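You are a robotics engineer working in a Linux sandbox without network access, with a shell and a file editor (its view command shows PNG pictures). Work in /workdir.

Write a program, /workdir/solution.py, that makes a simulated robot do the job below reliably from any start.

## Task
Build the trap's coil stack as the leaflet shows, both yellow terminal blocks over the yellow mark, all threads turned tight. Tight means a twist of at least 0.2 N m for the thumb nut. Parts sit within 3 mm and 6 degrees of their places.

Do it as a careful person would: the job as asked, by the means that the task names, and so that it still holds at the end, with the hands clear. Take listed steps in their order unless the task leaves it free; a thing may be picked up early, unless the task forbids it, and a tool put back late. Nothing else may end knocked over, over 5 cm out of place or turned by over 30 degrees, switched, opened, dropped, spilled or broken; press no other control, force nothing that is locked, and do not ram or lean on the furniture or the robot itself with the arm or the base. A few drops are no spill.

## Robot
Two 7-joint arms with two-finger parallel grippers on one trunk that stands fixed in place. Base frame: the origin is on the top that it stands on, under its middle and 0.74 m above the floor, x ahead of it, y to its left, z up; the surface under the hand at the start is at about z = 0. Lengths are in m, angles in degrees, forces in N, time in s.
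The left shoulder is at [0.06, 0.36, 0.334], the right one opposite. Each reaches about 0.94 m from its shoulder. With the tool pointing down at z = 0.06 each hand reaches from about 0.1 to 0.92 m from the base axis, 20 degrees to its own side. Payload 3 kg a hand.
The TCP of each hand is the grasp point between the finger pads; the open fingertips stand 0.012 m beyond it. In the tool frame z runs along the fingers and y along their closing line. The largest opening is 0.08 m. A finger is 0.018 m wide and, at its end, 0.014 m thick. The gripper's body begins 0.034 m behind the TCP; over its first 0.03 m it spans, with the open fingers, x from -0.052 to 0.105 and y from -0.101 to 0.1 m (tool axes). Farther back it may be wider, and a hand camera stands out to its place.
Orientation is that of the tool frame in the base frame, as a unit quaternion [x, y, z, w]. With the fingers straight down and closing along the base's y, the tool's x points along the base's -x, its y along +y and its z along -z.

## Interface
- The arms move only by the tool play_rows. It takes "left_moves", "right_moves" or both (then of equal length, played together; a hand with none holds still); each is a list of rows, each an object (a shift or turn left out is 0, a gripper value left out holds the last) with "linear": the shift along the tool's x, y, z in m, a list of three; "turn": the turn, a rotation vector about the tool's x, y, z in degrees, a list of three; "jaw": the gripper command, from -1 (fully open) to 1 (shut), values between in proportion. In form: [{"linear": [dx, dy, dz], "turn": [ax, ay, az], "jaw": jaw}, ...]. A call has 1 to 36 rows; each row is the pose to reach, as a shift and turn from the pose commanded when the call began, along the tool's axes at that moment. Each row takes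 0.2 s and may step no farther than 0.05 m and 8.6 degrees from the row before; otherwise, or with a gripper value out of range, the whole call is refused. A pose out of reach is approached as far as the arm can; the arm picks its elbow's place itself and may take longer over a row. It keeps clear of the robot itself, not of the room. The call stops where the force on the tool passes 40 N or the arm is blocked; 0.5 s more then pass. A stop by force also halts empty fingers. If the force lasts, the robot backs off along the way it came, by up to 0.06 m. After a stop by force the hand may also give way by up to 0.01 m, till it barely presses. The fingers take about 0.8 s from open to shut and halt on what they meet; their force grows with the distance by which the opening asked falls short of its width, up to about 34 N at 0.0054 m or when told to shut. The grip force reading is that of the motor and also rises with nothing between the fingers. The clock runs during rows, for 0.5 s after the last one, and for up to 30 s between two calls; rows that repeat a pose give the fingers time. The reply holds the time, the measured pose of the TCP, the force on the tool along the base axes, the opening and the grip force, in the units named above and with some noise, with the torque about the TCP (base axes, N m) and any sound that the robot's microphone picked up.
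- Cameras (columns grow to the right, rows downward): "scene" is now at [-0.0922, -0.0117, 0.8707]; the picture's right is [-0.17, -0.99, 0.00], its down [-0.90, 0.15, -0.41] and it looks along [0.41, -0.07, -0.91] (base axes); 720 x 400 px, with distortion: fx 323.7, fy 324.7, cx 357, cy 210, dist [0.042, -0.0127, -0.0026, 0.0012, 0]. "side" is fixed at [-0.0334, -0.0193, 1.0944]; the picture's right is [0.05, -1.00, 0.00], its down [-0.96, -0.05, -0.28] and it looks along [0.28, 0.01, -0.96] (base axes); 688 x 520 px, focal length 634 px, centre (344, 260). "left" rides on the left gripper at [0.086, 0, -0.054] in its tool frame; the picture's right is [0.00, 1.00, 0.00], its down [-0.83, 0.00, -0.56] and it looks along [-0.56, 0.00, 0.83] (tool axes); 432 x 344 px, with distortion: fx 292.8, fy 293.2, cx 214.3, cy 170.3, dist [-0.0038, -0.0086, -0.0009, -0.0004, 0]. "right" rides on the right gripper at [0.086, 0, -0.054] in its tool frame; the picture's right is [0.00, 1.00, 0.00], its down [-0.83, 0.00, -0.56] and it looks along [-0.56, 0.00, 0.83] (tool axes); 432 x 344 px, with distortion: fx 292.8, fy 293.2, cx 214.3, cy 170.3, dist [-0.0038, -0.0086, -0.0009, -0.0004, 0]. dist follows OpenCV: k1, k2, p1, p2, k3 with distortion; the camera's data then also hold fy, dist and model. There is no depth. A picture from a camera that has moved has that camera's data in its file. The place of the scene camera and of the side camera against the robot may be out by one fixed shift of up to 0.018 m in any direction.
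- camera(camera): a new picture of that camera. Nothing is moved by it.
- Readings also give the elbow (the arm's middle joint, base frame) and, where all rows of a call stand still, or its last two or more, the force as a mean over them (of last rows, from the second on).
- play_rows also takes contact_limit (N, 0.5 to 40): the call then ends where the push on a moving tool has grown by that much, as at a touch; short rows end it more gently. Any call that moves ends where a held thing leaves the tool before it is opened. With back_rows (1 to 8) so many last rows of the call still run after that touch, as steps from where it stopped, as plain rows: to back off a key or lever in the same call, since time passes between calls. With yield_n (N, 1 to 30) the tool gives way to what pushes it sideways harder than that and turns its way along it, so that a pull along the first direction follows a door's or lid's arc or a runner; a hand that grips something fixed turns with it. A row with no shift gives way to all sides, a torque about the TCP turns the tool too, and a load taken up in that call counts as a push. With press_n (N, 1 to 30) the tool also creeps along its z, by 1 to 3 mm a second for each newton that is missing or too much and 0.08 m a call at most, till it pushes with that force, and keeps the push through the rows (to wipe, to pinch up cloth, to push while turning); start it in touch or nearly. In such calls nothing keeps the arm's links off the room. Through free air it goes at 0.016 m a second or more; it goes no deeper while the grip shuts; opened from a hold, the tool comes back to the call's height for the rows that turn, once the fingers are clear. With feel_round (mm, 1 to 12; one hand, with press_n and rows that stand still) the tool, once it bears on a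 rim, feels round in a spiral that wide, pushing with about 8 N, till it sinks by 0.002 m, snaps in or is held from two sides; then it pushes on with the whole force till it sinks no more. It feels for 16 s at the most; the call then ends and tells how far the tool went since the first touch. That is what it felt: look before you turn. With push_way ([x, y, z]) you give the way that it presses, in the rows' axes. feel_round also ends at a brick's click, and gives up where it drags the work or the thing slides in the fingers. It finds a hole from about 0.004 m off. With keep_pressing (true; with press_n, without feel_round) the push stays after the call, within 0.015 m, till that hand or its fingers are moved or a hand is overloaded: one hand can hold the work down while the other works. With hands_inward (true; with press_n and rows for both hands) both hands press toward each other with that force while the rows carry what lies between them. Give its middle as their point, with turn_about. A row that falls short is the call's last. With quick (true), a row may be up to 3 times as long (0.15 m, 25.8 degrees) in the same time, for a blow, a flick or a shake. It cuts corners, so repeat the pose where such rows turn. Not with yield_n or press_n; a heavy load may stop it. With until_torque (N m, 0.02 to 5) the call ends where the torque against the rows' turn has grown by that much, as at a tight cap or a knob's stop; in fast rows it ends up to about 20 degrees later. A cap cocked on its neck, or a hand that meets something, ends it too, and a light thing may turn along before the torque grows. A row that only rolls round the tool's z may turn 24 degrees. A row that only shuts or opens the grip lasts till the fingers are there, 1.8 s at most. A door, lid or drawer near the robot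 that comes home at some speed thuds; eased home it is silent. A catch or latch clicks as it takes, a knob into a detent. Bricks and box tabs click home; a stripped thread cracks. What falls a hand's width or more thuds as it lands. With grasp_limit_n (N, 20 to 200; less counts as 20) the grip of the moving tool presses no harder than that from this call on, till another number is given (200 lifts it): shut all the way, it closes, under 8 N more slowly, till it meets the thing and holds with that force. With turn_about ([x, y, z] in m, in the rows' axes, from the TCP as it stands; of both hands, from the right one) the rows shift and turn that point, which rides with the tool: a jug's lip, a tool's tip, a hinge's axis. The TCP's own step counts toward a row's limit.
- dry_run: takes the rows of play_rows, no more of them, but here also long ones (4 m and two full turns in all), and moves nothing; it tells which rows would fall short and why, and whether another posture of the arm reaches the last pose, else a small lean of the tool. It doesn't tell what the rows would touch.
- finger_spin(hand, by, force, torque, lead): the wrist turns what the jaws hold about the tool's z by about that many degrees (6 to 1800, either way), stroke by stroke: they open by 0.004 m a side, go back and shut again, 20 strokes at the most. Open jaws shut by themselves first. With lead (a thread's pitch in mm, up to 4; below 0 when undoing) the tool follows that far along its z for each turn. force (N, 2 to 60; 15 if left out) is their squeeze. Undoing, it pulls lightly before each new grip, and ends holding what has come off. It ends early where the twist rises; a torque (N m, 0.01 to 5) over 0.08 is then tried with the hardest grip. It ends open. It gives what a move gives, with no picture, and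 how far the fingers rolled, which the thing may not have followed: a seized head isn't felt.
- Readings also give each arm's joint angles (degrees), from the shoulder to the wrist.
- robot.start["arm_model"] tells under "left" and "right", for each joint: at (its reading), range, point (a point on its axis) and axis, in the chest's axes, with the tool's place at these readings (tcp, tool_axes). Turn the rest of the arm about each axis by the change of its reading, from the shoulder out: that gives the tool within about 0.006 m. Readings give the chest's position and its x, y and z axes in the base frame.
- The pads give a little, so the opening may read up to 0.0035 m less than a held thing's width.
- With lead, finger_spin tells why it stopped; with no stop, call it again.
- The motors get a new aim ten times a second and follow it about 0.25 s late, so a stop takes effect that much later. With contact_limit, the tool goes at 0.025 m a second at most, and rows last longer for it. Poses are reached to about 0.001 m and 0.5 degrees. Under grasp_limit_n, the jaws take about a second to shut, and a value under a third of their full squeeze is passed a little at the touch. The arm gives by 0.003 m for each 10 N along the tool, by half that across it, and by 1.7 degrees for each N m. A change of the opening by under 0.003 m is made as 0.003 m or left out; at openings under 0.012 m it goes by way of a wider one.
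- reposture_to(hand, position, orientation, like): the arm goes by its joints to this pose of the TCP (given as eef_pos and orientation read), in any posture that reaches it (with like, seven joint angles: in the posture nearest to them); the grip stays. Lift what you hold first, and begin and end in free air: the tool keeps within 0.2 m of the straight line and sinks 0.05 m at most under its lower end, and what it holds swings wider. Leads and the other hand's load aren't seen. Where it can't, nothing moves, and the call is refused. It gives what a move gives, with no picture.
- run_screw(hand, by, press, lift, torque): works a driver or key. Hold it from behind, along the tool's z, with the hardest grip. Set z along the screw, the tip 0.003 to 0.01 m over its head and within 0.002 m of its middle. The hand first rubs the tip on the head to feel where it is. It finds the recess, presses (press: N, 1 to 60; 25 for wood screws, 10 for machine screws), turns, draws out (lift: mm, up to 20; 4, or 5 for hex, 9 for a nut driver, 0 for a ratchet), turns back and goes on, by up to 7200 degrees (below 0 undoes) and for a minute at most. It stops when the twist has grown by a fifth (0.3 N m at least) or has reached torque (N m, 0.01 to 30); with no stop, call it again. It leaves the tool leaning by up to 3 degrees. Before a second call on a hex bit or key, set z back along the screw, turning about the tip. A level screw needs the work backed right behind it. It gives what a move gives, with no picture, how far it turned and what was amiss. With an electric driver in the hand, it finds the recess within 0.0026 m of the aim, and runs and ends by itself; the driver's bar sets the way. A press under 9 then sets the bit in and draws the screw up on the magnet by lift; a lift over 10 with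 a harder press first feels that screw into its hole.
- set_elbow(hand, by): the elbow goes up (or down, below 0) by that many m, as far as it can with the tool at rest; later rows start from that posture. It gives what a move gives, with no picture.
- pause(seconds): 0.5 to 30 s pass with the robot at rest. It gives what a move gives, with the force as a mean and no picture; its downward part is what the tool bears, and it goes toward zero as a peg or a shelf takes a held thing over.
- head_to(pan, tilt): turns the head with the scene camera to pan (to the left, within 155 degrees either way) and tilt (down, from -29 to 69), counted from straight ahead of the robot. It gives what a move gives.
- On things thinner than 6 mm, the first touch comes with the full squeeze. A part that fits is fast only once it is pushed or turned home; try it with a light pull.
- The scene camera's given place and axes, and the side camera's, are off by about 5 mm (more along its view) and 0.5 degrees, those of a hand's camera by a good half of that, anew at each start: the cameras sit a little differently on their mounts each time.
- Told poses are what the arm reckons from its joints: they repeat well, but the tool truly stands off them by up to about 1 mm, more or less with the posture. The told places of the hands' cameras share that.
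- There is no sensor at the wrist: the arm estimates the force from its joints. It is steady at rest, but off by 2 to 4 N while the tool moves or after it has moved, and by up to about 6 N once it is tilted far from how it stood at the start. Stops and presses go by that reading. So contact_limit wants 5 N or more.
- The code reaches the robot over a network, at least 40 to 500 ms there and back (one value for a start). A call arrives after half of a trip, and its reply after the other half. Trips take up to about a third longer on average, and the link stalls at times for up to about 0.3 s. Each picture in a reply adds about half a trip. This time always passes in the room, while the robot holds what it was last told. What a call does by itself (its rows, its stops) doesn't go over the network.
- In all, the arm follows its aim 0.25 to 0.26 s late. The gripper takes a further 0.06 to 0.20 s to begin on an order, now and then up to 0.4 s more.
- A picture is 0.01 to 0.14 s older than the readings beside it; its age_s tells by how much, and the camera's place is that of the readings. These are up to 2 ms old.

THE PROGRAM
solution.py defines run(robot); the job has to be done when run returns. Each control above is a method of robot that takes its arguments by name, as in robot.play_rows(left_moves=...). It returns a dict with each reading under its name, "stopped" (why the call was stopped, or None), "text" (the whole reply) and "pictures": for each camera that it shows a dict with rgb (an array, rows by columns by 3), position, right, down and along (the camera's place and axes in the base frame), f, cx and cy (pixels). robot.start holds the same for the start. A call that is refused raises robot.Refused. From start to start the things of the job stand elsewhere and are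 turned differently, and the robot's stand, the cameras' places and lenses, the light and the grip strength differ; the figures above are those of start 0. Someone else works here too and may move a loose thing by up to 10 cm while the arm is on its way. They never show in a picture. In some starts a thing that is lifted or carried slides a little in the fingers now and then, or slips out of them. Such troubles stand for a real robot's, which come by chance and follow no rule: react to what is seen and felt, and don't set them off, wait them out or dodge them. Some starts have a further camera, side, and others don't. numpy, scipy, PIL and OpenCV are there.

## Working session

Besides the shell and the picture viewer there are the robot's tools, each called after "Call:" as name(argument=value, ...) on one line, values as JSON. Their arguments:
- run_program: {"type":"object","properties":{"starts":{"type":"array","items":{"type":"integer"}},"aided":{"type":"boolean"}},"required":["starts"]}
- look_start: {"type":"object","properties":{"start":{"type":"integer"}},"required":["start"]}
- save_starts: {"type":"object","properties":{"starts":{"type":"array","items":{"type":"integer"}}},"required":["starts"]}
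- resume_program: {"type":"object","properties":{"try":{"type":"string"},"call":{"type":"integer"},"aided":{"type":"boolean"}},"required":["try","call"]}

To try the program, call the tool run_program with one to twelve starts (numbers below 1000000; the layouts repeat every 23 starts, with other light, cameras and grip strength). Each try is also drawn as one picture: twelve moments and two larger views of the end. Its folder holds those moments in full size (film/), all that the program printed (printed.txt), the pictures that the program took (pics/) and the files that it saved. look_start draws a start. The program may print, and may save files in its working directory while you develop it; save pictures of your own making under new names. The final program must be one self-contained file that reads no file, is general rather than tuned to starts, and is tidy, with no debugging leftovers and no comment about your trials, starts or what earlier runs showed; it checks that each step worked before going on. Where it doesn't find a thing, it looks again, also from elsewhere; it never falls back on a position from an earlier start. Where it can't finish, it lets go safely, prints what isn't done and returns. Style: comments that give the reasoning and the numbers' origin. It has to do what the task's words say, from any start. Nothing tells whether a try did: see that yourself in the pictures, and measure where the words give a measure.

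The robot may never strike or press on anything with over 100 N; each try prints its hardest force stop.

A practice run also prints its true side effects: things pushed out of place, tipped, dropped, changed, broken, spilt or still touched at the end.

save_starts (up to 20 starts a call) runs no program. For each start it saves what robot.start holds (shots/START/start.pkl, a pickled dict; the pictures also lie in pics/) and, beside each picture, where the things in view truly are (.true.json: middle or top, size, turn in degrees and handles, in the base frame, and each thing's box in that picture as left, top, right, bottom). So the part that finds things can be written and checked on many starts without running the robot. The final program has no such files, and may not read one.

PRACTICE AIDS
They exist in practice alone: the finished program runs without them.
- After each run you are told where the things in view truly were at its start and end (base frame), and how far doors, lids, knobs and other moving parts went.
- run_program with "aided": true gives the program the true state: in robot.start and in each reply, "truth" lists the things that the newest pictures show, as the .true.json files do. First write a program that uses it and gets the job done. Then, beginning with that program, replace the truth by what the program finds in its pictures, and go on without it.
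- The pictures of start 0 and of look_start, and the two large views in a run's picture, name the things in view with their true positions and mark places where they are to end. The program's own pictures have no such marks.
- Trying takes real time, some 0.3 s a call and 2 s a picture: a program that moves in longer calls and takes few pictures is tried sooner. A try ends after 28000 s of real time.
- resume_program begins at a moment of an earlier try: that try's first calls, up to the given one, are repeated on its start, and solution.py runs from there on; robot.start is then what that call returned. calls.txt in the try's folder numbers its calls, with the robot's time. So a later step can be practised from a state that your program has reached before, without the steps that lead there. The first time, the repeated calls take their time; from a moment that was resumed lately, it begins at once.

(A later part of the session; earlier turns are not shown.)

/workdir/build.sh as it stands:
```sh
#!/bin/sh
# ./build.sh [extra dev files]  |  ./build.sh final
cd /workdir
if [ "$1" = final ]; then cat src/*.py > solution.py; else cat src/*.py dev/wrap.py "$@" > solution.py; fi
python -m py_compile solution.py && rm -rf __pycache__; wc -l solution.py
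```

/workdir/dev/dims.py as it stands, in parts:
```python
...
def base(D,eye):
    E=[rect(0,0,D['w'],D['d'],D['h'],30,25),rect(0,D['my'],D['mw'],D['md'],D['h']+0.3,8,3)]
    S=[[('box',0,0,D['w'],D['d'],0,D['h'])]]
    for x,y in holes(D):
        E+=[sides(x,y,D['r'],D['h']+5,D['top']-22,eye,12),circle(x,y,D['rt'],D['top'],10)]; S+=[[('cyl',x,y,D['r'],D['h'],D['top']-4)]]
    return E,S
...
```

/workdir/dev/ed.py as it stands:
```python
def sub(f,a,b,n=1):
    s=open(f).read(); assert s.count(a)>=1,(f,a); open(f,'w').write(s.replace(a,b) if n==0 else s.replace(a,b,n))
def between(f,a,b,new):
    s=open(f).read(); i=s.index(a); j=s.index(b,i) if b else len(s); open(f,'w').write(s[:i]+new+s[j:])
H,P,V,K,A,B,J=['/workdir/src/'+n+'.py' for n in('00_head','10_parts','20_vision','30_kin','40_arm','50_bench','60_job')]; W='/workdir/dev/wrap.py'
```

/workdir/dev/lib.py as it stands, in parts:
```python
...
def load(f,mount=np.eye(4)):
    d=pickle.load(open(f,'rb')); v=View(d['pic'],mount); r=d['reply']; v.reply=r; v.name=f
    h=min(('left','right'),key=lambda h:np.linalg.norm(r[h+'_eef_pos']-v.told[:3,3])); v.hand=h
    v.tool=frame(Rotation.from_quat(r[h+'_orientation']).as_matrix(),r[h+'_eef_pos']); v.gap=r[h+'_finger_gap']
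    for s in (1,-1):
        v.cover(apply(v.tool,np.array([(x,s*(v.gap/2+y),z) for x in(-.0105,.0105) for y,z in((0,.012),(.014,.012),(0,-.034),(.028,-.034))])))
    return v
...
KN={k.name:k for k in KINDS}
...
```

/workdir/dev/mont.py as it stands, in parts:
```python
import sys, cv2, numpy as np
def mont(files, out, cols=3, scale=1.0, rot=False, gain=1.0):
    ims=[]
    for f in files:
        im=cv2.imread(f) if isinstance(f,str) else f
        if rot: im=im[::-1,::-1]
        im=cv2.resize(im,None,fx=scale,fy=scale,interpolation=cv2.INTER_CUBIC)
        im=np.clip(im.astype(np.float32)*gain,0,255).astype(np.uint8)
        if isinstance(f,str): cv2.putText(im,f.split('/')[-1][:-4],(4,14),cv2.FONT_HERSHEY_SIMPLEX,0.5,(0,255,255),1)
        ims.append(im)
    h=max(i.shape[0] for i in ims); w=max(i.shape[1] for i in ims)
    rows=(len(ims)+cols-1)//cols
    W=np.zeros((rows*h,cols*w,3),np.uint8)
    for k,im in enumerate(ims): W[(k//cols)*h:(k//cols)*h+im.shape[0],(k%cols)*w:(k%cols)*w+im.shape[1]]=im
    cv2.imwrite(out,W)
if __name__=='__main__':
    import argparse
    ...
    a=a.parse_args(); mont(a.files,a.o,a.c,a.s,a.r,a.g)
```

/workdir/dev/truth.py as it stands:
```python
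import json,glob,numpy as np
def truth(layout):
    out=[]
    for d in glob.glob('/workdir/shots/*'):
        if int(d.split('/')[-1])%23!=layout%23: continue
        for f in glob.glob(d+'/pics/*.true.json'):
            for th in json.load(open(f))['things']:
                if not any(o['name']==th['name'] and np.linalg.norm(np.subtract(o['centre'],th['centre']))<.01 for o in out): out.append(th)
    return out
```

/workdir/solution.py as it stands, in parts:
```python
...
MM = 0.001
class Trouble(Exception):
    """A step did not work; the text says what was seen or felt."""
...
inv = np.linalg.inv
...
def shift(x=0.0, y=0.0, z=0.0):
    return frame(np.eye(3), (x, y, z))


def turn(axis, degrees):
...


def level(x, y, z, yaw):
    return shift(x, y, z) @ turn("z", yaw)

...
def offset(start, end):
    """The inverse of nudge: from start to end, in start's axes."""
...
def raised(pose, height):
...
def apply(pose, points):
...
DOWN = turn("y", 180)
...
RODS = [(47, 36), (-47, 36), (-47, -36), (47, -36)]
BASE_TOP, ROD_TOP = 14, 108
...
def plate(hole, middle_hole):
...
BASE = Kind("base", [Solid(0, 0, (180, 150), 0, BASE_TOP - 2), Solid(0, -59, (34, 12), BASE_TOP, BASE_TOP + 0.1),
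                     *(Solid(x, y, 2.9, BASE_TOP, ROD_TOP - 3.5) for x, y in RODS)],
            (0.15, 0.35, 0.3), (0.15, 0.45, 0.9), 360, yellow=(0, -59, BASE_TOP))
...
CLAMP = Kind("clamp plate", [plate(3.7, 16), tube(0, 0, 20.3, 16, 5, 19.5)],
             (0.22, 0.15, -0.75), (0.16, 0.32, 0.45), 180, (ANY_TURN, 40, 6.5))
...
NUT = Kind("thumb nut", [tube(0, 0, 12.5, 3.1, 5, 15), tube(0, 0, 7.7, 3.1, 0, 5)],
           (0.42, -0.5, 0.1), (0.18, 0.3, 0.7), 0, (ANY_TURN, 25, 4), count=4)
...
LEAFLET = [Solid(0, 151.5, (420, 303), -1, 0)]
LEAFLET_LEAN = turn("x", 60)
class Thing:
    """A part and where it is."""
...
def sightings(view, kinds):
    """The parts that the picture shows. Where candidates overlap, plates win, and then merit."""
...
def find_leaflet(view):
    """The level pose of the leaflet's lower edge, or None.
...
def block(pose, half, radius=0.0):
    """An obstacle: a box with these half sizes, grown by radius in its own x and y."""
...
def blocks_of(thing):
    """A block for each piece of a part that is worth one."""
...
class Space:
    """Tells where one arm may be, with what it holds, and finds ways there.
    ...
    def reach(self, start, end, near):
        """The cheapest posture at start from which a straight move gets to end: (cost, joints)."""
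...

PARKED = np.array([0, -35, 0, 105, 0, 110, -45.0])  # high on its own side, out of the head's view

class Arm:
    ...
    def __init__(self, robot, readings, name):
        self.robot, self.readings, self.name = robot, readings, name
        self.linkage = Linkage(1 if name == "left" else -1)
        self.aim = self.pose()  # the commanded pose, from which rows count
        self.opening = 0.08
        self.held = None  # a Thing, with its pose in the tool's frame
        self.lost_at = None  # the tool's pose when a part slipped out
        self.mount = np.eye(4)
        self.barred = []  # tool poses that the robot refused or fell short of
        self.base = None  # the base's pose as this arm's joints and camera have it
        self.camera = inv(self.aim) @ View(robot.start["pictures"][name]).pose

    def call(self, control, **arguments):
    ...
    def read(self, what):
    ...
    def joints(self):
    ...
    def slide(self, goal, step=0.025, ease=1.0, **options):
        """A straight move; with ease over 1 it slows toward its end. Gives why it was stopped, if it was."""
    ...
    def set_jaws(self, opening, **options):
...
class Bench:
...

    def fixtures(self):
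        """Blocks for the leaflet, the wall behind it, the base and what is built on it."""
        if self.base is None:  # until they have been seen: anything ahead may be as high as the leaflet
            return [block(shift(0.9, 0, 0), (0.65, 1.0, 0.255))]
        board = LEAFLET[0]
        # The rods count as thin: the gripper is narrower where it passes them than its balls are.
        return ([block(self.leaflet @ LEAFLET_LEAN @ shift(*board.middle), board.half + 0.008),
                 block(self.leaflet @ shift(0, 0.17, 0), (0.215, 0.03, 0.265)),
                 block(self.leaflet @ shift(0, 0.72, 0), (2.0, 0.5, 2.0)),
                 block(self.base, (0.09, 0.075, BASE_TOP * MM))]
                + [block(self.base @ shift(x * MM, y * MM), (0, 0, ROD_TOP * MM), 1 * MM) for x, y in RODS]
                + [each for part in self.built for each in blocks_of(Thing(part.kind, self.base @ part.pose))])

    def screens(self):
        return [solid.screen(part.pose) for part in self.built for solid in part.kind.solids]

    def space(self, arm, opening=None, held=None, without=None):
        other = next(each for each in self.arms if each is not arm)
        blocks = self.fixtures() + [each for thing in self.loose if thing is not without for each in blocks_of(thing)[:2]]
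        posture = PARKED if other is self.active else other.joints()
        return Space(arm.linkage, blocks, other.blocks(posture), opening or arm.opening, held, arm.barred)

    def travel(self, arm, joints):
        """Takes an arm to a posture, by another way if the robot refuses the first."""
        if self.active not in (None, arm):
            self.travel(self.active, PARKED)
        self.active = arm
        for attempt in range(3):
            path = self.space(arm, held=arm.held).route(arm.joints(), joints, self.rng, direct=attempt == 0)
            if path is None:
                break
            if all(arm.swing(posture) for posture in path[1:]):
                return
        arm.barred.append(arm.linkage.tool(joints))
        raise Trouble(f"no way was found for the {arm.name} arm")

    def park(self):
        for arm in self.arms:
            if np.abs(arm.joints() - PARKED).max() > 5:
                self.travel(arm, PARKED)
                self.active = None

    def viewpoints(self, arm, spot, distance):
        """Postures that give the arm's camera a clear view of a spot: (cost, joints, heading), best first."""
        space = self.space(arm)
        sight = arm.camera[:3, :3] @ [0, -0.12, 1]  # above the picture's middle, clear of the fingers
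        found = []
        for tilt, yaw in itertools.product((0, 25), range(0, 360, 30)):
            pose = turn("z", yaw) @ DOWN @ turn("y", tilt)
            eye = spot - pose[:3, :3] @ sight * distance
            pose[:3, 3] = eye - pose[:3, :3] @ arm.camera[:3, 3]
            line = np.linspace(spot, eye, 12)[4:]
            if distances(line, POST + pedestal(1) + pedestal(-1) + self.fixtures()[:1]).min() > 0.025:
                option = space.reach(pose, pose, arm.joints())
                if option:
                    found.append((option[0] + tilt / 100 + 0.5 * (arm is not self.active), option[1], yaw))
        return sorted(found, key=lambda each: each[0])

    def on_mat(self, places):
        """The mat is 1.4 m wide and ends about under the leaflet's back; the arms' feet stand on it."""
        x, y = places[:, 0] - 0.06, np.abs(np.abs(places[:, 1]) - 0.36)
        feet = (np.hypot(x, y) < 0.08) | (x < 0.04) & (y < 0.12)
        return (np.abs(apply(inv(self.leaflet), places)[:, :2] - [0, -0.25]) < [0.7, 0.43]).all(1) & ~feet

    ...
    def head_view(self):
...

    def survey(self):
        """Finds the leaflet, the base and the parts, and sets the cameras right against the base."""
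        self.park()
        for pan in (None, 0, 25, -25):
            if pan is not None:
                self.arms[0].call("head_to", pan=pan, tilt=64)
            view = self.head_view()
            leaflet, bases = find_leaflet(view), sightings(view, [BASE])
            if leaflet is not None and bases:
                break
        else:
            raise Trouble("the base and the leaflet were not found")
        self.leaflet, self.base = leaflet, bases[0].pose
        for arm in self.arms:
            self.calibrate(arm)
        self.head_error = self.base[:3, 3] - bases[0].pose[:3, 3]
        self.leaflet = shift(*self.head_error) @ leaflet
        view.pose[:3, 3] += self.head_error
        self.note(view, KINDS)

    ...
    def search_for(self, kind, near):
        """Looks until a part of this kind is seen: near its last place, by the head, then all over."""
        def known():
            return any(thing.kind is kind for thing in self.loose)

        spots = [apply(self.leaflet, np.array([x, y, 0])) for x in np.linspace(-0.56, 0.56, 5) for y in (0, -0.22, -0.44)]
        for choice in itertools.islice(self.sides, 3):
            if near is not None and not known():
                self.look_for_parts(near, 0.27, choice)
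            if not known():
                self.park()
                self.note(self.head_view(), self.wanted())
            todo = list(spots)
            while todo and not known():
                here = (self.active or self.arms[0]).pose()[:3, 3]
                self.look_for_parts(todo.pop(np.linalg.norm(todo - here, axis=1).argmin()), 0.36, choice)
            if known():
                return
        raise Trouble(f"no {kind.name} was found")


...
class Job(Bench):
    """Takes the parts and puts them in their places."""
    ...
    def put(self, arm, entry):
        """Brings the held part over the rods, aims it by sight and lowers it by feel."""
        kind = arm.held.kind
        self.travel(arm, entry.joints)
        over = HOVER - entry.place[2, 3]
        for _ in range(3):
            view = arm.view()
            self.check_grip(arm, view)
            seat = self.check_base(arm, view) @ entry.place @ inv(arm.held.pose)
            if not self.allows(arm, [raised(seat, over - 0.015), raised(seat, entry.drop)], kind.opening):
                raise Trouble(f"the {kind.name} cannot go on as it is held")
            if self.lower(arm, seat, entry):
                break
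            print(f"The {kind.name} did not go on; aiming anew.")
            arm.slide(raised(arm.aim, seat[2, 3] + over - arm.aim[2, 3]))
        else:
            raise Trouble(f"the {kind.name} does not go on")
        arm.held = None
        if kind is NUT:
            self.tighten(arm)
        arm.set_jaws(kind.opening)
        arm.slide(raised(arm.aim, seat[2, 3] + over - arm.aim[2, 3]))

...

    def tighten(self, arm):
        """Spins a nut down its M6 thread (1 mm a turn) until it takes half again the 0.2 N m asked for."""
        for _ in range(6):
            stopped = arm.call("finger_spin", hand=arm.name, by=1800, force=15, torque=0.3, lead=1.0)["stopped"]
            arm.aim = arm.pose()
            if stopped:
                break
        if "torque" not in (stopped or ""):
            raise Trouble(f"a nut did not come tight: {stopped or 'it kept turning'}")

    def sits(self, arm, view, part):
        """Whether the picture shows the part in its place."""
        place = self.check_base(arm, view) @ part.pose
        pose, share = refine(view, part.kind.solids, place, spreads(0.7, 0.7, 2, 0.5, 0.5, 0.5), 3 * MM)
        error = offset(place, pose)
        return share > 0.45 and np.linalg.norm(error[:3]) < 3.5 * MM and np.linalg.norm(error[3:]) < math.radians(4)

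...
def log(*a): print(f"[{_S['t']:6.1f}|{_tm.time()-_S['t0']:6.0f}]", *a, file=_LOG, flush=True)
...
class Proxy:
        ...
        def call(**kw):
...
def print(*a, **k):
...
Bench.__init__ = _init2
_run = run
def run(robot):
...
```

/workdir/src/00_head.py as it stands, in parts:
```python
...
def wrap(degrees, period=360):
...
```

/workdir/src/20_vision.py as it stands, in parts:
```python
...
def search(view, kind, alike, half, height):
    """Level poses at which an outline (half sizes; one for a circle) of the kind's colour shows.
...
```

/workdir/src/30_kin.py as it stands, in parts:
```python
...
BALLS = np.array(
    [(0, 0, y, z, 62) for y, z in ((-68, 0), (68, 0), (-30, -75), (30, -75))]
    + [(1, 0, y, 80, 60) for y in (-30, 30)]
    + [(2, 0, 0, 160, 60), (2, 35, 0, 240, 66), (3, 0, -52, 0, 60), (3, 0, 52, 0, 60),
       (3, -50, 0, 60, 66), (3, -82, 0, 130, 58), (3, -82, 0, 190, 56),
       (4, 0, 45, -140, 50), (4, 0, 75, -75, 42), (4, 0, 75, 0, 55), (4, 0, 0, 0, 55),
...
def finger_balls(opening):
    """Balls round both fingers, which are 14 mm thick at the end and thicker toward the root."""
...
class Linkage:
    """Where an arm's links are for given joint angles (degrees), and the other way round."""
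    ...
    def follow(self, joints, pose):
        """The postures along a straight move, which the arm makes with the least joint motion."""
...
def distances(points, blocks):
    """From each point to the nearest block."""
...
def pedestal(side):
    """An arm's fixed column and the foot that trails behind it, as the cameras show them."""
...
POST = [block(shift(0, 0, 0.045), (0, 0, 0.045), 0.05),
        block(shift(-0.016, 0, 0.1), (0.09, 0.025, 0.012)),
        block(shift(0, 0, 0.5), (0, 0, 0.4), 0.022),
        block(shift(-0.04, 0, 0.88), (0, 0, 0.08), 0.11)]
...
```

```bash
cd /workdir && cat > /tmp/e.py <<'EOF'
exec(open('/workdir/dev/ed.py').read())
sub(A,"PARKED = np.array([0, -35, 0, 105, 0, 110, -45.0])  # high on its own side, out of the head's view","FOLDED = np.array([0, -60, 0, 125, 0, 115, 0.0])  # the hand high over its own shoulder, out of the head's view")
sub(A,"        self.barred = []","        self.parked = np.r_[self.joints()[0], FOLDED[1:]]  # not swung round until the wall's place is known\n        self.barred = []")
between(B,'    def fixtures(self','    def screens(','''    def wall(self):
        """The base is fixed to the bench. A duct on the wall runs 0.4 m behind it, with tools under it."""
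        return [block(self.base @ shift(0, 0.885, 0), (2.0, 0.5, 2.0)), block(self.base @ shift(0, 0.365, 0), (2.0, 0.05, 0.07))]

    def fixtures(self):
        """Blocks for the leaflet, the wall behind it, the base and what is built on it."""
        if self.leaflet is None:  # until it has been seen, anything ahead may be as high as it is
            return [block(shift(0.9, 0, 0), (0.65, 1.0, 0.255))] + (self.wall() if self.base is not None else [])
        board = LEAFLET[0]
        # The rods count as thin: the gripper is narrower where it passes them than its balls are.
        return ([block(self.leaflet @ LEAFLET_LEAN @ shift(*board.middle), board.half + 0.008),
                 block(self.leaflet @ shift(0, 0.17, 0), (0.215, 0.03, 0.265)),
                 block(self.base, (0.09, 0.075, BASE_TOP * MM)), *self.wall()]
                + [block(self.base @ shift(x * MM, y * MM), (0, 0, ROD_TOP * MM), 1 * MM) for x, y in RODS]
                + [each for part in self.built for each in blocks_of(Thing(part.kind, self.base @ part.pose))])

''')
sub(B,"posture = PARKED if other","posture = other.parked if other")
sub(B,"self.travel(self.active, PARKED)","self.travel(self.active, self.active.parked)")
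between(B,'    def park(self','    def viewpoints','''    def park(self):
        for arm in self.arms:
            if np.abs(arm.joints() - arm.parked).max() > 5:
                self.travel(arm, arm.parked)
                self.active = None

''')
between(B,'''        """The mat is 1.4 m''','''        x, y = places''','''        """The mat is 1.4 m wide, and is free up to the tools by the wall; the arms' feet stand on it."""
''')
sub(B,"(np.abs(apply(inv(self.leaflet), places)[:, :2] - [0, -0.25]) < [0.7, 0.43])","(np.abs(apply(inv(self.base), places)[:, :2] - [0, -0.05]) < [0.69, 0.37])")
between(B,'    def survey(self','        for arm in self.arms:\n            self.calibrate','''    def find_base(self, view):
        """Notes the base if the picture shows it, and with it where the arms can wait clear of the wall."""
        bases = sightings(view, [BASE])
        if bases:
            self.base = bases[0].pose
            for arm in self.arms:
                postures = FOLDED + np.outer([0, 10, -10, 20, -20, 30, -30, 45, -45], np.eye(7)[0])
                room = Space(arm.linkage, self.wall(), [], 0.08).room(postures)[0]
                arm.parked = postures[np.minimum(room, 0.02).argmax()]
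        return bool(bases)

    def survey(self):
        """Finds the base, the leaflet and the parts, and sets the cameras right against the base."""
        self.find_base(self.head_view())
        for pan in (None, 0, 25, -25):
            self.park()
            if pan is not None:
                self.arms[0].call("head_to", pan=pan, tilt=64)
            view = self.head_view()
            leaflet = find_leaflet(view)
            if self.find_base(view) and leaflet is not None:
                break
        else:
            raise Trouble("the base and the leaflet were not found")
        self.leaflet, by_head = leaflet, self.base
''')
sub(B,"self.base[:3, 3] - bases[0].pose[:3, 3]","self.base[:3, 3] - by_head[:3, 3]")
sub(B,"[apply(self.leaflet, np.array([x, y, 0])) for x in np.linspace(-0.56, 0.56, 5) for y in (0, -0.22, -0.44)]","[apply(self.base, np.array([x, y, 0])) for x in np.linspace(-0.52, 0.52, 5) for y in (0.17, -0.04, -0.25)]")
between(J,'    def tighten(self','    def sits(','''    def tighten(self, arm, seat):
        """Spins a nut down its M6 thread (1 mm a turn) until it takes half again the 0.2 N m asked for."""
        for _ in range(8):
            stopped = arm.call("finger_spin", hand=arm.name, by=1800, force=15, torque=0.3, lead=1.0)["stopped"]
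            arm.aim = arm.pose()
            if "torque" in (stopped or ""):
                return
            # The hand sinks a little faster than the nut, so it is set back before it meets the plate.
            arm.set_jaws(NUT.opening)
            arm.slide(raised(arm.aim, seat[2, 3] + 3 * MM - arm.aim[2, 3]))
        raise Trouble("a nut did not come tight")

''')
sub(J,"self.tighten(arm)","self.tighten(arm, seat)")
EOF
python /tmp/e.py; grep -n PARKED src/*.py dev/fake.py dev/t_hard.py
cat > dev/x_probe.py <<'EOF'
def _run(robot):
    job=Job(robot); job.find_base(job.head_view()); job.park(); v=job.head_view(); job.leaflet=find_leaflet(v); job.find_base(v)
    job.loose=[Thing(CLAMP,shift(9,9,0))]
    rng=np.random.default_rng(int(abs(robot.start['left_eef_pos'][0])*1e4)); out=[]
    def pose(c,phi,r,z,head,tilt):  # head 0: the camera looks away from c (camera between hand and c)
        return level(c[0]+r*math.cos(math.radians(phi)),c[1]+r*math.sin(math.radians(phi)),z,phi+head)@DOWN@turn('y',tilt)
    for a in job.arms: a.set_jaws(.04)
    t0=_tm.time()
    for g in range(200):
        if _tm.time()-t0>600: break
        arm=job.arms[(g//8)%2]; side=arm.linkage.side; what=('other','other','own','own','other','own','post','other')[g%8]
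        c={'other':(.06,-.36*side),'own':(.06,.36*side),'post':(0,0)}[what]
        phi={'other':side*rng.uniform(-30,100),'own':rng.uniform(-110,110),'post':side*rng.uniform(-50,110)}[what]
        tilt=rng.choice([0,0,15,35,50,-20]); head=rng.uniform(-180,180) if tilt==0 else rng.uniform(-45,45)+(0 if tilt>0 else 180)
        p0=pose(c,phi,.27,.17,head,tilt)
        try:
            f=job.space(arm).reach(p0,p0,arm.joints())
            if not f or f[0]>5: continue
            job.travel(arm,f[1])
        except Trouble as t: continue
        for k in range(14):
            ph=phi+rng.uniform(-12,12); z=rng.choice([.013,.02,.05,.085]); h=head+rng.uniform(-25,25); t=tilt+rng.uniform(-8,8)*(tilt!=0)
            poses=[pose(c,ph,.25,z,h,t),pose(c,ph,.06,z,h,t)]
            rows=[dict(linear=w[:3].tolist(),turn=np.degrees(w[3:]).tolist()) for w in (offset(arm.aim,p) for p in poses)]
            try: r=robot._r.dry_run(**{arm.name+'_moves':rows})
            except robot.Refused as e: log('refused',e); continue
            out.append(dict(side=side,what=what,q=arm.joints(),other=job.arms[(side+1)//2].joints(),aim=arm.aim,poses=poses,par=(ph,z,h,t),text=r['text'],keys={k:v for k,v in r.items() if k not in('text','pictures')} if len(out)<3 else None))
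        _pk.dump(out,open('probe.pkl','wb'))
    print(len(out),'probes')
EOF
./build.sh dev/x_probe.py; sed -i 's/^_run = run$/_run0 = run/; ' /dev/null; tail -42 solution.py | head -14
```

```text
dev/fake.py:40:        except Trouble as tr: out.append(f'{kind.name} TROUBLE {tr}'); a.held=None; j.setq(a,PARKED)
1632 solution.py
Job.check_grip = _cg2
_print = print
def print(*a, **k):
    _print(*a, **k)
    if 'file' not in k: log("PRINT", *a)
_init = Bench.__init__
def _init2(self, robot): _init(self, robot); _S['job'] = self
Bench.__init__ = _init2
_run = run
def run(robot):
    try: _run(Proxy(robot))
    except Exception: print(_tb.format_exc())
    print(f"end t={_S['t']:.0f} real={_tm.time()-_S['t0']:.0f}")
def _run(robot):sed: couldn't edit /dev/null: not a regular file
```

Call:
run_program(starts=[12,4,1,9,16,20])

```text
start 12: the program ran to its end; ended at 544 s after 643 calls; force stops 0; side effects: none; picture: runs/015_start12/film.png
truly, at the start (base frame, m): red coil middle [0.468, 0.365, 0.011], turned -57.0 degrees; blue coil middle [0.21, -0.167, 0.011], turned -106.0 degrees; cell cradle middle [0.652, 0.249, 0.008], turned 65.0 degrees; glass cell middle [0.55, 0.649, 0.011], turned 65.0 degrees; clamp plate middle [-0.107, -0.097, 0.01], turned 121.0 degrees; spacer sleeve middle [0.504, 0.128, 0.014], turned -57.0 degrees; spacer sleeve middle [0.51, 0.522, 0.014], turned -20.0 degrees; spacer sleeve middle [0.591, 0.401, 0.014], turned 24.0 degrees; spacer sleeve middle [0.69, 0.395, 0.014], turned -77.0 degrees; thumb nut middle [0.42, 0.035, 0.008], turned -76.0 degrees; thumb nut middle [0.128, -0.102, 0.008], turned -93.0 degrees; thumb nut middle [0.008, 0.163, 0.008], turned 44.0 degrees; thumb nut middle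 [0.179, 0.232, 0.008], turned -93.0 degrees; leaflet middle [0.493, -0.156, 0.133], turned -136.0 degrees
truly, at the end (base frame, m): red coil middle [0.468, 0.365, 0.011], turned -57.0 degrees; blue coil middle [0.21, -0.167, 0.011], turned -106.0 degrees; cell cradle middle [0.652, 0.249, 0.008], turned 65.0 degrees; glass cell middle [0.55, 0.649, 0.011], turned 65.0 degrees; clamp plate middle [-0.107, -0.097, 0.01], turned 121.0 degrees; spacer sleeve middle [0.504, 0.128, 0.014], turned -57.0 degrees; spacer sleeve middle [0.51, 0.522, 0.014], turned -20.0 degrees; spacer sleeve middle [0.591, 0.401, 0.014], turned 24.0 degrees; spacer sleeve middle [0.69, 0.395, 0.014], turned -77.0 degrees; thumb nut middle [0.42, 0.035, 0.008], turned -76.0 degrees; thumb nut middle [0.128, -0.102, 0.008], turned -93.0 degrees; thumb nut middle [0.008, 0.163, 0.008], turned 44.0 degrees; thumb nut middle [0.179, 0.232, 0.008], turned -93.0 degrees; leaflet middle [0.493, -0.156, 0.133], turned -136.0 degrees
518 probes
end t=537 real=642

start 4: the program ran to its end; ended at 362 s after 866 calls; force stops 0; side effects: none; picture: runs/015_start4/film.png
truly, at the start (base frame, m): red coil middle [0.141, -0.054, 0.011], turned -81.0 degrees; blue coil middle [0.422, -0.293, 0.011], turned -166.0 degrees; cell cradle middle [0.431, 0.172, 0.008], turned -171.0 degrees; glass cell middle [0.558, 0.279, 0.011], turned -158.0 degrees; clamp plate middle [0.529, -0.484, 0.01], turned -137.0 degrees; spacer sleeve middle [0.417, 0.084, 0.014], turned 32.0 degrees; spacer sleeve middle [0.369, 0.36, 0.014], turned 127.0 degrees; spacer sleeve middle [0.228, 0.366, 0.014], turned -21.0 degrees; spacer sleeve middle [0.291, 0.091, 0.014], turned -21.0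 degrees; thumb nut middle [0.245, -0.211, 0.008], turned 1.0 degrees; thumb nut middle [0.282, -0.453, 0.008], turned -83.0 degrees; thumb nut middle [0.295, -0.199, 0.008], turned 153.0 degrees; leaflet middle [0.64, -0.106, 0.133], turned -88.0 degrees; tape measure middle [0.69, -0.58, 0.033], turned -70.0 degrees; ruler middle [0.7, 0.4, 0.002], turned -86.0 degrees
truly, at the end (base frame, m): red coil middle [0.141, -0.054, 0.011], turned -81.0 degrees; blue coil middle [0.422, -0.293, 0.011], turned -166.0 degrees; cell cradle middle [0.431, 0.172, 0.008], turned -171.0 degrees; glass cell middle [0.558, 0.279, 0.011], turned -158.0 degrees; clamp plate middle [0.529, -0.484, 0.01], turned -137.0 degrees; spacer sleeve middle [0.417, 0.084, 0.014], turned 32.0 degrees; spacer sleeve middle [0.369, 0.36, 0.014], turned 127.0 degrees; spacer sleeve middle [0.228, 0.366, 0.014], turned -21.0 degrees; spacer sleeve middle [0.291, 0.091, 0.014], turned -21.0 degrees; thumb nut middle [0.245, -0.211, 0.008], turned 1.0 degrees; thumb nut middle [0.282, -0.453, 0.008], turned -83.0 degrees; thumb nut middle [0.295, -0.199, 0.008], turned 153.0 degrees; ruler middle [0.7, 0.4, 0.002], turned -86.0 degrees
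714 probes
end t=360 real=629

start 1: the program ran to its end; ended at 412 s after 852 calls; force stops 0; side effects: none; picture: runs/015_start1/film.png
truly, at the start (base frame, m): red coil middle [0.378, 0.259, 0.011], turned -27.0 degrees; blue coil middle [0.502, -0.258, 0.011], turned 85.0 degrees; cell cradle middle [0.151, 0.054, 0.008], turned -107.0 degrees; glass cell middle [0.49, 0.412, 0.011], turned -120.0 degrees; clamp plate middle [0.17, -0.167, 0.01], turned 20.0 degrees; spacer sleeve middle [0.507, 0.17, 0.014], turned -79.0 degrees; spacer sleeve middle [0.275, 0.322, 0.014], turned 120.0 degrees; spacer sleeve middle [0.298, 0.389, 0.014], turned -172.0 degrees; spacer sleeve middle [0.359, 0.486, 0.014], turned -129.0 degrees; thumb nut middle [0.299, -0.074, 0.008], turned 156.0 degrees; thumb nut middle [0.342, -0.307, 0.008], turned 14.0 degrees; thumb nut middle [0.172, -0.343, 0.008], turned 174.0 degrees; thumb nut middle [0.384, -0.378, 0.008], turned -140.0 degrees; leaflet middle [0.644, 0.046, 0.133], turned -94.0 degrees; ruler middle [0.7, 0.5, 0.002], turned -86.0 degrees
truly, at the end (base frame, m): red coil middle [0.378, 0.259, 0.011], turned -27.0 degrees; blue coil middle [0.502, -0.258, 0.011], turned 85.0 degrees; cell cradle middle [0.151, 0.054, 0.008], turned -107.0 degrees; glass cell middle [0.49, 0.412, 0.011], turned -120.0 degrees; clamp plate middle [0.17, -0.167, 0.01], turned 20.0 degrees; spacer sleeve middle [0.507, 0.17, 0.014], turned -79.0 degrees; spacer sleeve middle [0.275, 0.322, 0.014], turned 120.0 degrees; spacer sleeve middle [0.298, 0.389, 0.014], turned -172.0 degrees; spacer sleeve middle [0.359, 0.486, 0.014], turned -129.0 degrees; thumb nut middle [0.299, -0.074, 0.008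], turned 156.0 degrees; thumb nut middle [0.342, -0.307, 0.008], turned 14.0 degrees; thumb nut middle [0.172, -0.343, 0.008], turned 174.0 degrees; thumb nut middle [0.384, -0.378, 0.008], turned -140.0 degrees
672 probes
end t=410 real=629

start 9: the program ran to its end; ended at 475 s after 707 calls; force stops 0; side effects: none; picture: runs/015_start9/film.png
truly, at the start (base frame, m): red coil middle [0.132, 0.184, 0.011], turned -135.0 degrees; blue coil middle [0.439, -0.205, 0.011], turned 120.0 degrees; cell cradle middle [0.305, 0.669, 0.008], turned 123.0 degrees; glass cell middle [0.342, 0.431, 0.011], turned -149.0 degrees; clamp plate middle [0.335, -0.056, 0.01], turned 176.0 degrees; spacer sleeve middle [0.501, 0.473, 0.014], turned -147.0 degrees; spacer sleeve middle [0.412, 0.449, 0.014], turned -35.0 degrees; spacer sleeve middle [0.151, 0.563, 0.014], turned 48.0 degrees; spacer sleeve middle [0.467, 0.408, 0.014], turned -42.0 degrees; thumb nut middle [0.437, -0.057, 0.008], turned 115.0 degrees; thumb nut middle [0.224, 0.017, 0.008], turned 176.0 degrees; thumb nut middle [0.475, 0.067, 0.008], turned -2.0 degrees; thumb nut middle [0.311, -0.154, 0.008], turned 141.0 degrees; leaflet middle [0.654, 0.166, 0.133], turned -91.0 degrees; ruler middle [0.7, 0.6, 0.002], turned -86.0 degrees
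truly, at the end (base frame, m): red coil middle [0.132, 0.184, 0.011], turned -135.0 degrees; blue coil middle [0.439, -0.205, 0.011], turned 120.0 degrees; cell cradle middle [0.305, 0.669, 0.008], turned 123.0 degrees; glass cell middle [0.342, 0.431, 0.011], turned -149.0 degrees; clamp plate middle [0.335, -0.056, 0.01], turned 176.0 degrees; spacer sleeve middle [0.501, 0.473, 0.014], turned -147.0 degrees; spacer sleeve middle [0.412, 0.449, 0.014], turned -35.0 degrees; spacer sleeve middle [0.151, 0.563, 0.014], turned 48.0 degrees; spacer sleeve middle [0.467, 0.408, 0.014], turned -42.0 degrees; thumb nut middle [0.437, -0.057, 0.008], turned 115.0 degrees; thumb nut middle [0.224, 0.017, 0.008], turned 176.0 degrees; thumb nut middle [0.475, 0.067, 0.008], turned -2.0 degrees; thumb nut middle [0.311, -0.154, 0.008], turned 141.0 degrees; leaflet middle [0.654, 0.166, 0.133], turned -91.0 degrees
truly, parts that move: stapler arm turns from 0 (shut) to 9 (open) degrees: -0 at the start, -0 to -0 on the way, -0 at the end; brown mailer left inner wall turns from 90 (shut) to 0 (open) degrees: 0 at the start, 0 to 0 on the way, 0 at the end
588 probes
end t=470 real=633

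start 16: the program ran to its end; ended at 494 s after 707 calls; force stops 0; side effects: none; picture: runs/015_start16/film.png
truly, at the start (base frame, m): red coil middle [0.132, -0.164, 0.011], turned 138.0 degrees; blue coil middle [0.196, -0.464, 0.011], turned -33.0 degrees; cell cradle middle [0.413, 0.04, 0.008], turned 127.0 degrees; glass cell middle [0.165, 0.257, 0.011], turned -20.0 degrees; clamp plate middle [0.459, -0.566, 0.01], turned 146.0 degrees; spacer sleeve middle [0.486, 0.27, 0.014], turned -132.0 degrees; spacer sleeve middle [0.241, 0.362, 0.014], turned 56.0 degrees; spacer sleeve middle [0.278, 0.04, 0.014], turned 83.0 degrees; spacer sleeve middle [0.207, -0.007, 0.014], turned -132.0 degrees; thumb nut middle [0.284, -0.289, 0.008], turned -68.0 degrees; thumb nut middle [0.225, -0.586, 0.008], turned 44.0 degrees; thumb nut middle [0.482, -0.419, 0.008], turned 80.0 degrees; thumb nut middle [0.334, -0.349, 0.008], turned -128.0 degrees; leaflet middle [0.61, -0.092, 0.133], turned -91.0 degrees; ruler middle [0.7, 0.3, 0.002], turned -86.0 degrees
truly, at the end (base frame, m): red coil middle [0.132, -0.164, 0.011], turned 138.0 degrees; blue coil middle [0.196, -0.464, 0.011], turned -33.0 degrees; cell cradle middle [0.413, 0.04, 0.008], turned 127.0 degrees; glass cell middle [0.165, 0.257, 0.011], turned -20.0 degrees; clamp plate middle [0.459, -0.566, 0.01], turned 146.0 degrees; spacer sleeve middle [0.486, 0.27, 0.014], turned -132.0 degrees; spacer sleeve middle [0.241, 0.362, 0.014], turned 56.0 degrees; spacer sleeve middle [0.278, 0.04, 0.014], turned 83.0 degrees; spacer sleeve middle [0.207, -0.007, 0.014], turned -132.0 degrees; thumb nut middle [0.284, -0.289, 0.008], turned -68.0 degrees; thumb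 nut middle [0.225, -0.586, 0.008], turned 44.0 degrees; thumb nut middle [0.482, -0.419, 0.008], turned 80.0 degrees; thumb nut middle [0.334, -0.349, 0.008], turned -128.0 degrees; leaflet middle [0.61, -0.092, 0.133], turned -91.0 degrees
574 probes
end t=490 real=636

start 20: the program ran to its end; ended at 490 s after 678 calls; force stops 0; side effects: none; picture: runs/015_start20/film.png
truly, at the start (base frame, m): red coil middle [0.152, 0.059, 0.011], turned -12.0 degrees; blue coil middle [0.411, -0.296, 0.011], turned -98.0 degrees; cell cradle middle [0.577, 0.27, 0.008], turned -64.0 degrees; glass cell middle [0.369, 0.113, 0.011], turned -69.0 degrees; clamp plate middle [0.132, -0.153, 0.01], turned 37.0 degrees; spacer sleeve middle [0.322, 0.179, 0.014], turned -135.0 degrees; spacer sleeve middle [0.447, 0.367, 0.014], turned 31.0 degrees; spacer sleeve middle [0.184, 0.184, 0.014], turned -115.0 degrees; spacer sleeve middle [0.45, 0.269, 0.014], turned -137.0 degrees; thumb nut middle [0.288, -0.436, 0.008], turned -72.0 degrees; thumb nut middle [0.495, -0.54, 0.008], turned -8.0 degrees; thumb nut middle [0.437, -0.446, 0.008], turned 41.0 degrees; thumb nut middle [0.26, -0.561, 0.008], turned -66.0 degrees; leaflet middle [0.6, -0.137, 0.133], turned -89.0 degrees; tape measure middle [0.69, -0.58, 0.033], turned -70.0 degrees; ruler middle [0.7, 0.4, 0.002], turned -86.0 degrees
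truly, at the end (base frame, m): red coil middle [0.152, 0.059, 0.011], turned -12.0 degrees; blue coil middle [0.411, -0.296, 0.011], turned -98.0 degrees; cell cradle middle [0.577, 0.27, 0.008], turned -64.0 degrees; glass cell middle [0.369, 0.113, 0.011], turned -69.0 degrees; clamp plate middle [0.132, -0.153, 0.01], turned 37.0 degrees; spacer sleeve middle [0.322, 0.179, 0.014], turned -135.0 degrees; spacer sleeve middle [0.447, 0.367, 0.014], turned 31.0 degrees; spacer sleeve middle [0.184, 0.184, 0.014], turned -115.0 degrees; spacer sleeve middle [0.45, 0.269, 0.014], turned -137.0 degrees; thumb nut middle [0.288, -0.436, 0.008], turned -72.0 degrees; thumb nut middle [0.495, -0.54, 0.008], turned -8.0 degrees; thumb nut middle [0.437, -0.446, 0.008], turned 41.0 degrees; thumb nut middle [0.26, -0.561, 0.008], turned -66.0 degrees
560 probes
end t=485 real=623
```

```bash
cd /workdir/dev && cat > t_probe.py <<'EOF'
from lib import *
import re
D=sum((pickle.load(open(f,'rb')) for f in glob.glob('../runs/015_*/probe.pkl')),[])
print(D[0]['keys'],D[0]['text'])
c=collections.Counter((d['what'],re.sub(r'-?\d+\.\d+','N',d['text'].replace('left','X').replace('right','X')).split(';')[0][:110]) for d in D)
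for k,n in c.most_common(16): print(n,k)
c=collections.Counter(re.sub(r'-?\d+\.\d+','N',';'.join(d['text'].split(';')[2:]))[:150] for d in D)
for k,n in c.most_common(8): print(n,k)
S=[]
for d in D:
    m=re.search(r'short: row 2 \(row 2: the arm would meet (the robot.s body|the other arm|[^;]*); short by ([\d.]+) m and ([\d.]+)',d['text'])
    if not m: continue
    s=float(m[2]); p=d['poses'][1].copy(); u=d['poses'][0][:3,3]-p[:3,3]; p[:3,3]+=u/np.linalg.norm(u)*s
    lk=Linkage(d['side']); q=lk.follow(d['q'],d['poses'][0])[-1]; q=lk.follow(q,p)[-1]
    S.append(dict(d,r=.06+s,why=m[1],ang=float(m[3]),pose=p,qe=q))
pickle.dump(S,open('probe_s.pkl','wb')); print(len(S))
balls=np.vstack([BALLS,finger_balls(.04)]); rows=collections.defaultdict(list)
for s in S:
    lk=Linkage(s['side']); M=lk.balls(s['qe'][None],balls)[0]
    bl={'other':pedestal(-s['side']),'own':pedestal(s['side']),'post':POST}[s['what']]
    dd=np.array([distances(M,[b])-balls[:,4] for b in bl]); dd[:,balls[:,0]<3]=9
    i,j=np.unravel_index(dd.argmin(),dd.shape); rows[s['what'],s['why'],int(j),int(i)].append((dd.min(),s['ang']))
for k,v in sorted(rows.items()):
    v=np.array(v)
    if len(v)>7: print(k,(balls[k[2]]*[1,1e3,1e3,1e3,1e3]).round(),len(v),(np.percentile(v[:,0],[0,10,50,90,100])*1e3).round(),'ang',np.percentile(v[:,1],[50,90]))
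EOF
python t_probe.py
```

```text
{'stopped': None, 'left hand would fall short': "row 2 (row 2: the arm would meet the robot's body; short by 0.08 m and 0.0 degrees; no clear posture reaches the last pose from here)"} left hand would fall short: row 2 (row 2: the arm would meet the robot's body; short by 0.08 m and 0.0 degrees; no clear posture reaches the last pose from here)
1583 ('other', "X hand would fall short: row 2 (row 2: the arm would meet the robot's body")
625 ('own', "X hand would fall short: row 2 (row 2: the arm would meet the robot's body")
436 ('own', 'X hand would fall short: row 2 (row 2: joint 4 at its end (1 is at the shoulder)')
382 ('post', "X hand would fall short: row 2 (row 2: the arm would meet the robot's body")
236 ('other', 'X hand would fall short: row 2 (row 2: the arm would meet the other arm')
107 ('own', 'X hand would fall short: row 2 (row 2: joint 4, 7 at its end (1 is at the shoulder)')
91 ('post', 'every row is in reach')
41 ('other', 'X hand would fall short: row 1, 2 (row 1: the arm is stretched')
30 ('other', "X hand would fall short: row 1, 2 (row 1: the arm would meet the robot's body")
26 ('post', "X hand would fall short: row 1, 2 (row 1: the arm would meet the robot's body")
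17 ('other', 'X hand would fall short: row 1, 2 (row 1: joint 7 at its end (1 is at the shoulder)')
11 ('other', 'X hand would fall short: row 1, 2 (row 1: joint 2, 7 at its end (1 is at the shoulder)')
9 ('own', 'X hand would fall short: row 2 (row 2: joint 2, 4 at its end (1 is at the shoulder)')
7 ('other', 'X hand would fall short: row 1, 2 (row 1: joint 5 at its end (1 is at the shoulder)')
6 ('own', "X hand would fall short: row 1, 2 (row 1: the arm would meet the robot's body")
4 ('own', 'X hand would fall short: row 2 (row 2: joint 1, 4 at its end (1 is at the shoulder)')
3405  no clear posture reaches the last pose from here)
122  no clear posture reaches the last pose from here; it does with the tool turned by [N, N, N] degrees about the base axes)
91 
8  another posture of the arm reaches the last pose)
2827
('other', 'the other arm', 15, 0) [ 4.  0. 75.  0. 55.] 98 [-29.  -5.  20.  42.  74.] ang [0. 0.]
('other', 'the other arm', 25, 0) [  6. -30.   0. -58.  22.] 19 [41. 43. 49. 61. 65.] ang [0. 0.]
('other', 'the other arm', 25, 1) [  6. -30.   0. -58.  22.] 13 [37. 38. 44. 46. 52.] ang [0. 0.]
('other', 'the other arm', 26, 0) [  6.  86.   0. -54.  20.] 70 [-4.  1.  7. 39. 64.] ang [0. 0.]
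('other', 'the other arm', 29, 0) [  6.   0. -75. -64.  30.] 9 [29. 29. 37. 44. 56.] ang [0. 0.]
('other', "the robot's body", 15, 0) [ 4.  0. 75.  0. 55.] 169 [-15.   9.  22.  34.  43.] ang [0. 0.]
('other', "the robot's body", 23, 1) [  6.   0. -91. -45.  12.] 24 [28. 31. 35. 37. 39.] ang [0. 0.]
('other', "the robot's body", 24, 1) [  6.   0.  91. -45.  12.] 24 [ 29.  32.  34.  42. 103.] ang [0. 0.]
('other', "the robot's body", 25, 0) [  6. -30.   0. -58.  22.] 29 [41. 43. 46. 49. 49.] ang [0. 0.]
('other', "the robot's body", 25, 1) [  6. -30.   0. -58.  22.] 214 [30. 33. 37. 44. 47.] ang [0. 0.]
('other', "the robot's body", 26, 0) [  6.  86.   0. -54.  20.] 265 [ 4. 20. 34. 42. 46.] ang [0. 0.]
('other', "the robot's body", 26, 1) [  6.  86.   0. -54.  20.] 326 [23. 29. 33. 38. 44.] ang [0. 0.]
('other', "the robot's body", 29, 0) [  6.   0. -75. -64.  30.] 51 [34. 36. 39. 41. 43.] ang [0. 0.]
('other', "the robot's body", 29, 1) [  6.   0. -75. -64.  30.] 179 [18. 26. 31. 37. 40.] ang [0. 0.]
('other', "the robot's body", 34, 0) [  6.   0.  75. -64.  30.] 48 [30. 35. 39. 42. 43.] ang [0. 0.]
('other', "the robot's body", 34, 1) [  6.   0.  75. -64.  30.] 143 [22. 28. 31. 36. 43.] ang [0. 0.]
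('other', "the robot's body", 35, 1) [  6.   0. -27.   2.  11.] 33 [19. 28. 36. 47. 48.] ang [0. 0.]
('other', "the robot's body", 38, 1) [ 6.  0. 27.  2. 11.] 67 [20. 26. 36. 42. 45.] ang [0. 0.]
('own', "the robot's body", 15, 0) [ 4.  0. 75.  0. 55.] 92 [-14.   4.  31.  65.  87.] ang [0. 0.]
('own', "the robot's body", 16, 0) [ 4.  0.  0.  0. 55.] 34 [-7.  7. 40. 63. 85.] ang [0. 0.]
('own', "the robot's body", 23, 1) [  6.   0. -91. -45.  12.] 13 [19. 21. 27. 39. 41.] ang [0. 0.]
('own', "the robot's body", 24, 1) [  6.   0.  91. -45.  12.] 9 [31. 32. 35. 40. 46.] ang [0. 0.]
('own', "the robot's body", 26, 0) [  6.  86.   0. -54.  20.] 204 [-4. 11. 28. 36. 58.] ang [0. 0.]
('own', "the robot's body", 26, 1) [  6.  86.   0. -54.  20.] 153 [15. 21. 31. 35. 49.] ang [0. 0.]
('own', "the robot's body", 34, 1) [  6.   0.  75. -64.  30.] 14 [14. 20. 33. 36. 36.] ang [0. 0.]
('own', "the robot's body", 35, 1) [  6.   0. -27.   2.  11.] 52 [ 7. 18. 27. 36. 37.] ang [0. 0.]
('own', "the robot's body", 38, 1) [ 6.  0. 27.  2. 11.] 43 [12. 19. 27. 36. 37.] ang [0. 0.]
('post', "the robot's body", 13, 2) [   4.    0.   45. -140.   50.] 17 [-50. -50. -49. -39. -22.] ang [0. 0.]
('post', "the robot's body", 14, 2) [  4.   0.  75. -75.  42.] 24 [-42. -42. -38. -25. -17.] ang [0. 0.]
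('post', "the robot's body", 15, 2) [ 4.  0. 75.  0. 55.] 107 [-55. -55. -38. -23.  -0.] ang [0. 0.]
('post', "the robot's body", 26, 0) [  6.  86.   0. -54.  20.] 15 [-20. -20. -18.  -9.  -9.] ang [0. 0.]
('post', "the robot's body", 26, 1) [  6.  86.   0. -54.  20.] 78 [-20. -20. -20. -12.  -7.] ang [0. 0.]
('post', "the robot's body", 26, 2) [  6.  86.   0. -54.  20.] 26 [-20. -20. -14.  -2.   7.] ang [0. 0.]
('post', "the robot's body", 32, 1) [  6.   0.  15. -64.  30.] 8 [-28. -28. -26.   7.   8.] ang [0. 0.]
('post', "the robot's body", 33, 1) [  6.   0.  45. -64.  30.] 10 [-28. -26. -17.  -9.  -3.] ang [0. 0.]
('post', "the robot's body", 34, 1) [  6.   0.  75. -64.  30.] 8 [-26. -25. -18.   1.  17.] ang [0. 0.]
('post', "the robot's body", 35, 0) [  6.   0. -27.   2.  11.] 20 [-11.   5.   7.   8.   9.] ang [0. 0.]
('post', "the robot's body", 38, 0) [ 6.  0. 27.  2. 11.] 8 [-11. -11.   5.   6.   6.] ang [0. 0.]
```

```bash
cd /workdir/dev && cat > t_probe2.py <<'EOF'
from lib import *
S=pickle.load(open('probe_s.pkl','rb'))
for what in ('other','own'):
    L=[s for s in S if s['what']==what and s['par'][1]<.03]
    print(what)
    for lo in range(-120,120,20):
        l=sorted((s for s in L if lo<=s['par'][0]*s['side']*(1 if what=='other' else -1)<lo+20),key=lambda s:s['r'])[:5]
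        print(lo,[f"r{s['r']*1e3:.0f} z{s['par'][1]*1e3:.0f} h{wrap(s['par'][2]):.0f} t{s['par'][3]:.0f}" for s in l])
# how near the pedestals parts lie
R=[]
for k in range(23):
    for t in truth(k):
        if t['name'] in KN:
            x,y=t['centre'][:2]; r=math.hypot(x-.06,abs(y)-.36)
            if r<.165: R.append((round(r*1e3),k,t['name'],round(math.degrees(math.atan2(.36-abs(y),x-.06)))))
print(sorted(R))
EOF
python t_probe2.py
```

```text
other
-120 []
-100 []
-80 []
-60 []
-40 []
-20 ['r137 z13 h41 t41', 'r143 z20 h-153 t-16', 'r146 z13 h-169 t-12', 'r148 z13 h53 t43', 'r149 z13 h33 t33']
0 ['r115 z20 h-8 t57', 'r119 z13 h16 t56', 'r121 z20 h34 t56', 'r128 z13 h-175 t-27', 'r128 z20 h-15 t51']
20 ['r119 z20 h2 t55', 'r119 z13 h25 t57', 'r119 z20 h36 t58', 'r122 z13 h45 t56', 'r125 z13 h49 t55']
40 ['r119 z20 h20 t57', 'r119 z13 h13 t56', 'r121 z20 h-6 t55', 'r121 z20 h-21 t56', 'r121 z20 h-15 t56']
60 ['r115 z20 h4 t57', 'r115 z20 h7 t57', 'r118 z13 h-11 t57', 'r119 z13 h-36 t57', 'r119 z20 h-15 t56']
80 ['r130 z20 h177 t-27', 'r133 z20 h-174 t-24', 'r137 z13 h180 t-20', 'r139 z20 h-140 t-25', 'r145 z13 h161 t-16']
100 []
own
-120 ['r151 z20 h-6 t30', 'r171 z20 h161 t-27', 'r183 z13 h161 t-19', 'r185 z13 h-171 t-22', 'r185 z20 h38 t16']
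-100 ['r113 z20 h10 t52', 'r121 z20 h-9 t47', 'r122 z20 h-4 t46', 'r128 z20 h3 t43', 'r131 z20 h-28 t42']
-80 ['r105 z13 h-28 t58', 'r105 z20 h-15 t57', 'r107 z20 h-20 t56', 'r112 z13 h-16 t53', 'r116 z13 h-31 t52']
-60 ['r106 z20 h5 t57', 'r110 z20 h1 t55', 'r112 z13 h20 t56', 'r113 z20 h23 t55', 'r115 z20 h-16 t54']
-40 ['r112 z20 h21 t56', 'r113 z20 h10 t55', 'r116 z20 h48 t55', 'r116 z13 h40 t55', 'r119 z20 h3 t52']
-20 ['r110 z20 h-2 t58', 'r113 z13 h-26 t58', 'r115 z13 h1 t56', 'r115 z20 h-29 t57', 'r116 z13 h37 t57']
0 ['r116 z20 h1 t56', 'r118 z20 h15 t57', 'r119 z13 h-12 t55', 'r121 z13 h-27 t56', 'r121 z20 h-1 t53']
20 ['r121 z13 h31 t57', 'r121 z13 h31 t56', 'r122 z13 h27 t55', 'r125 z13 h23 t54', 'r125 z20 h37 t54']
40 ['r119 z13 h-6 t56', 'r119 z13 h-32 t58', 'r122 z13 h21 t55', 'r122 z20 h-41 t58', 'r124 z20 h43 t56']
60 ['r121 z13 h25 t57', 'r124 z20 h32 t56', 'r124 z20 h-39 t55', 'r125 z20 h-38 t53', 'r128 z13 h47 t51']
80 ['r169 z13 h-43 t7', 'r174 z13 h-48 t13', 'r189 z20 h-4 t23', 'r191 z13 h-30 t7', 'r191 z13 h-28 t10']
100 []
[(107, 11, 'thumb nut', -5), (113, 1, 'thumb nut', 9), (122, 5, 'spacer sleeve', 31), (138, 3, 'glass cell', 87), (139, 18, 'glass cell', 71), (146, 17, 'spacer sleeve', -34), (147, 16, 'glass cell', 44), (148, 6, 'thumb nut', 0), (153, 0, 'spacer sleeve', 70), (154, 15, 'spacer sleeve', 19), (155, 13, 'thumb nut', 10), (157, 6, 'spacer sleeve', -12), (161, 7, 'spacer sleeve', 37), (161, 7, 'thumb nut', 34), (162, 8, 'glass cell', 18), (163, 3, 'clamp plate', 24)]
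```

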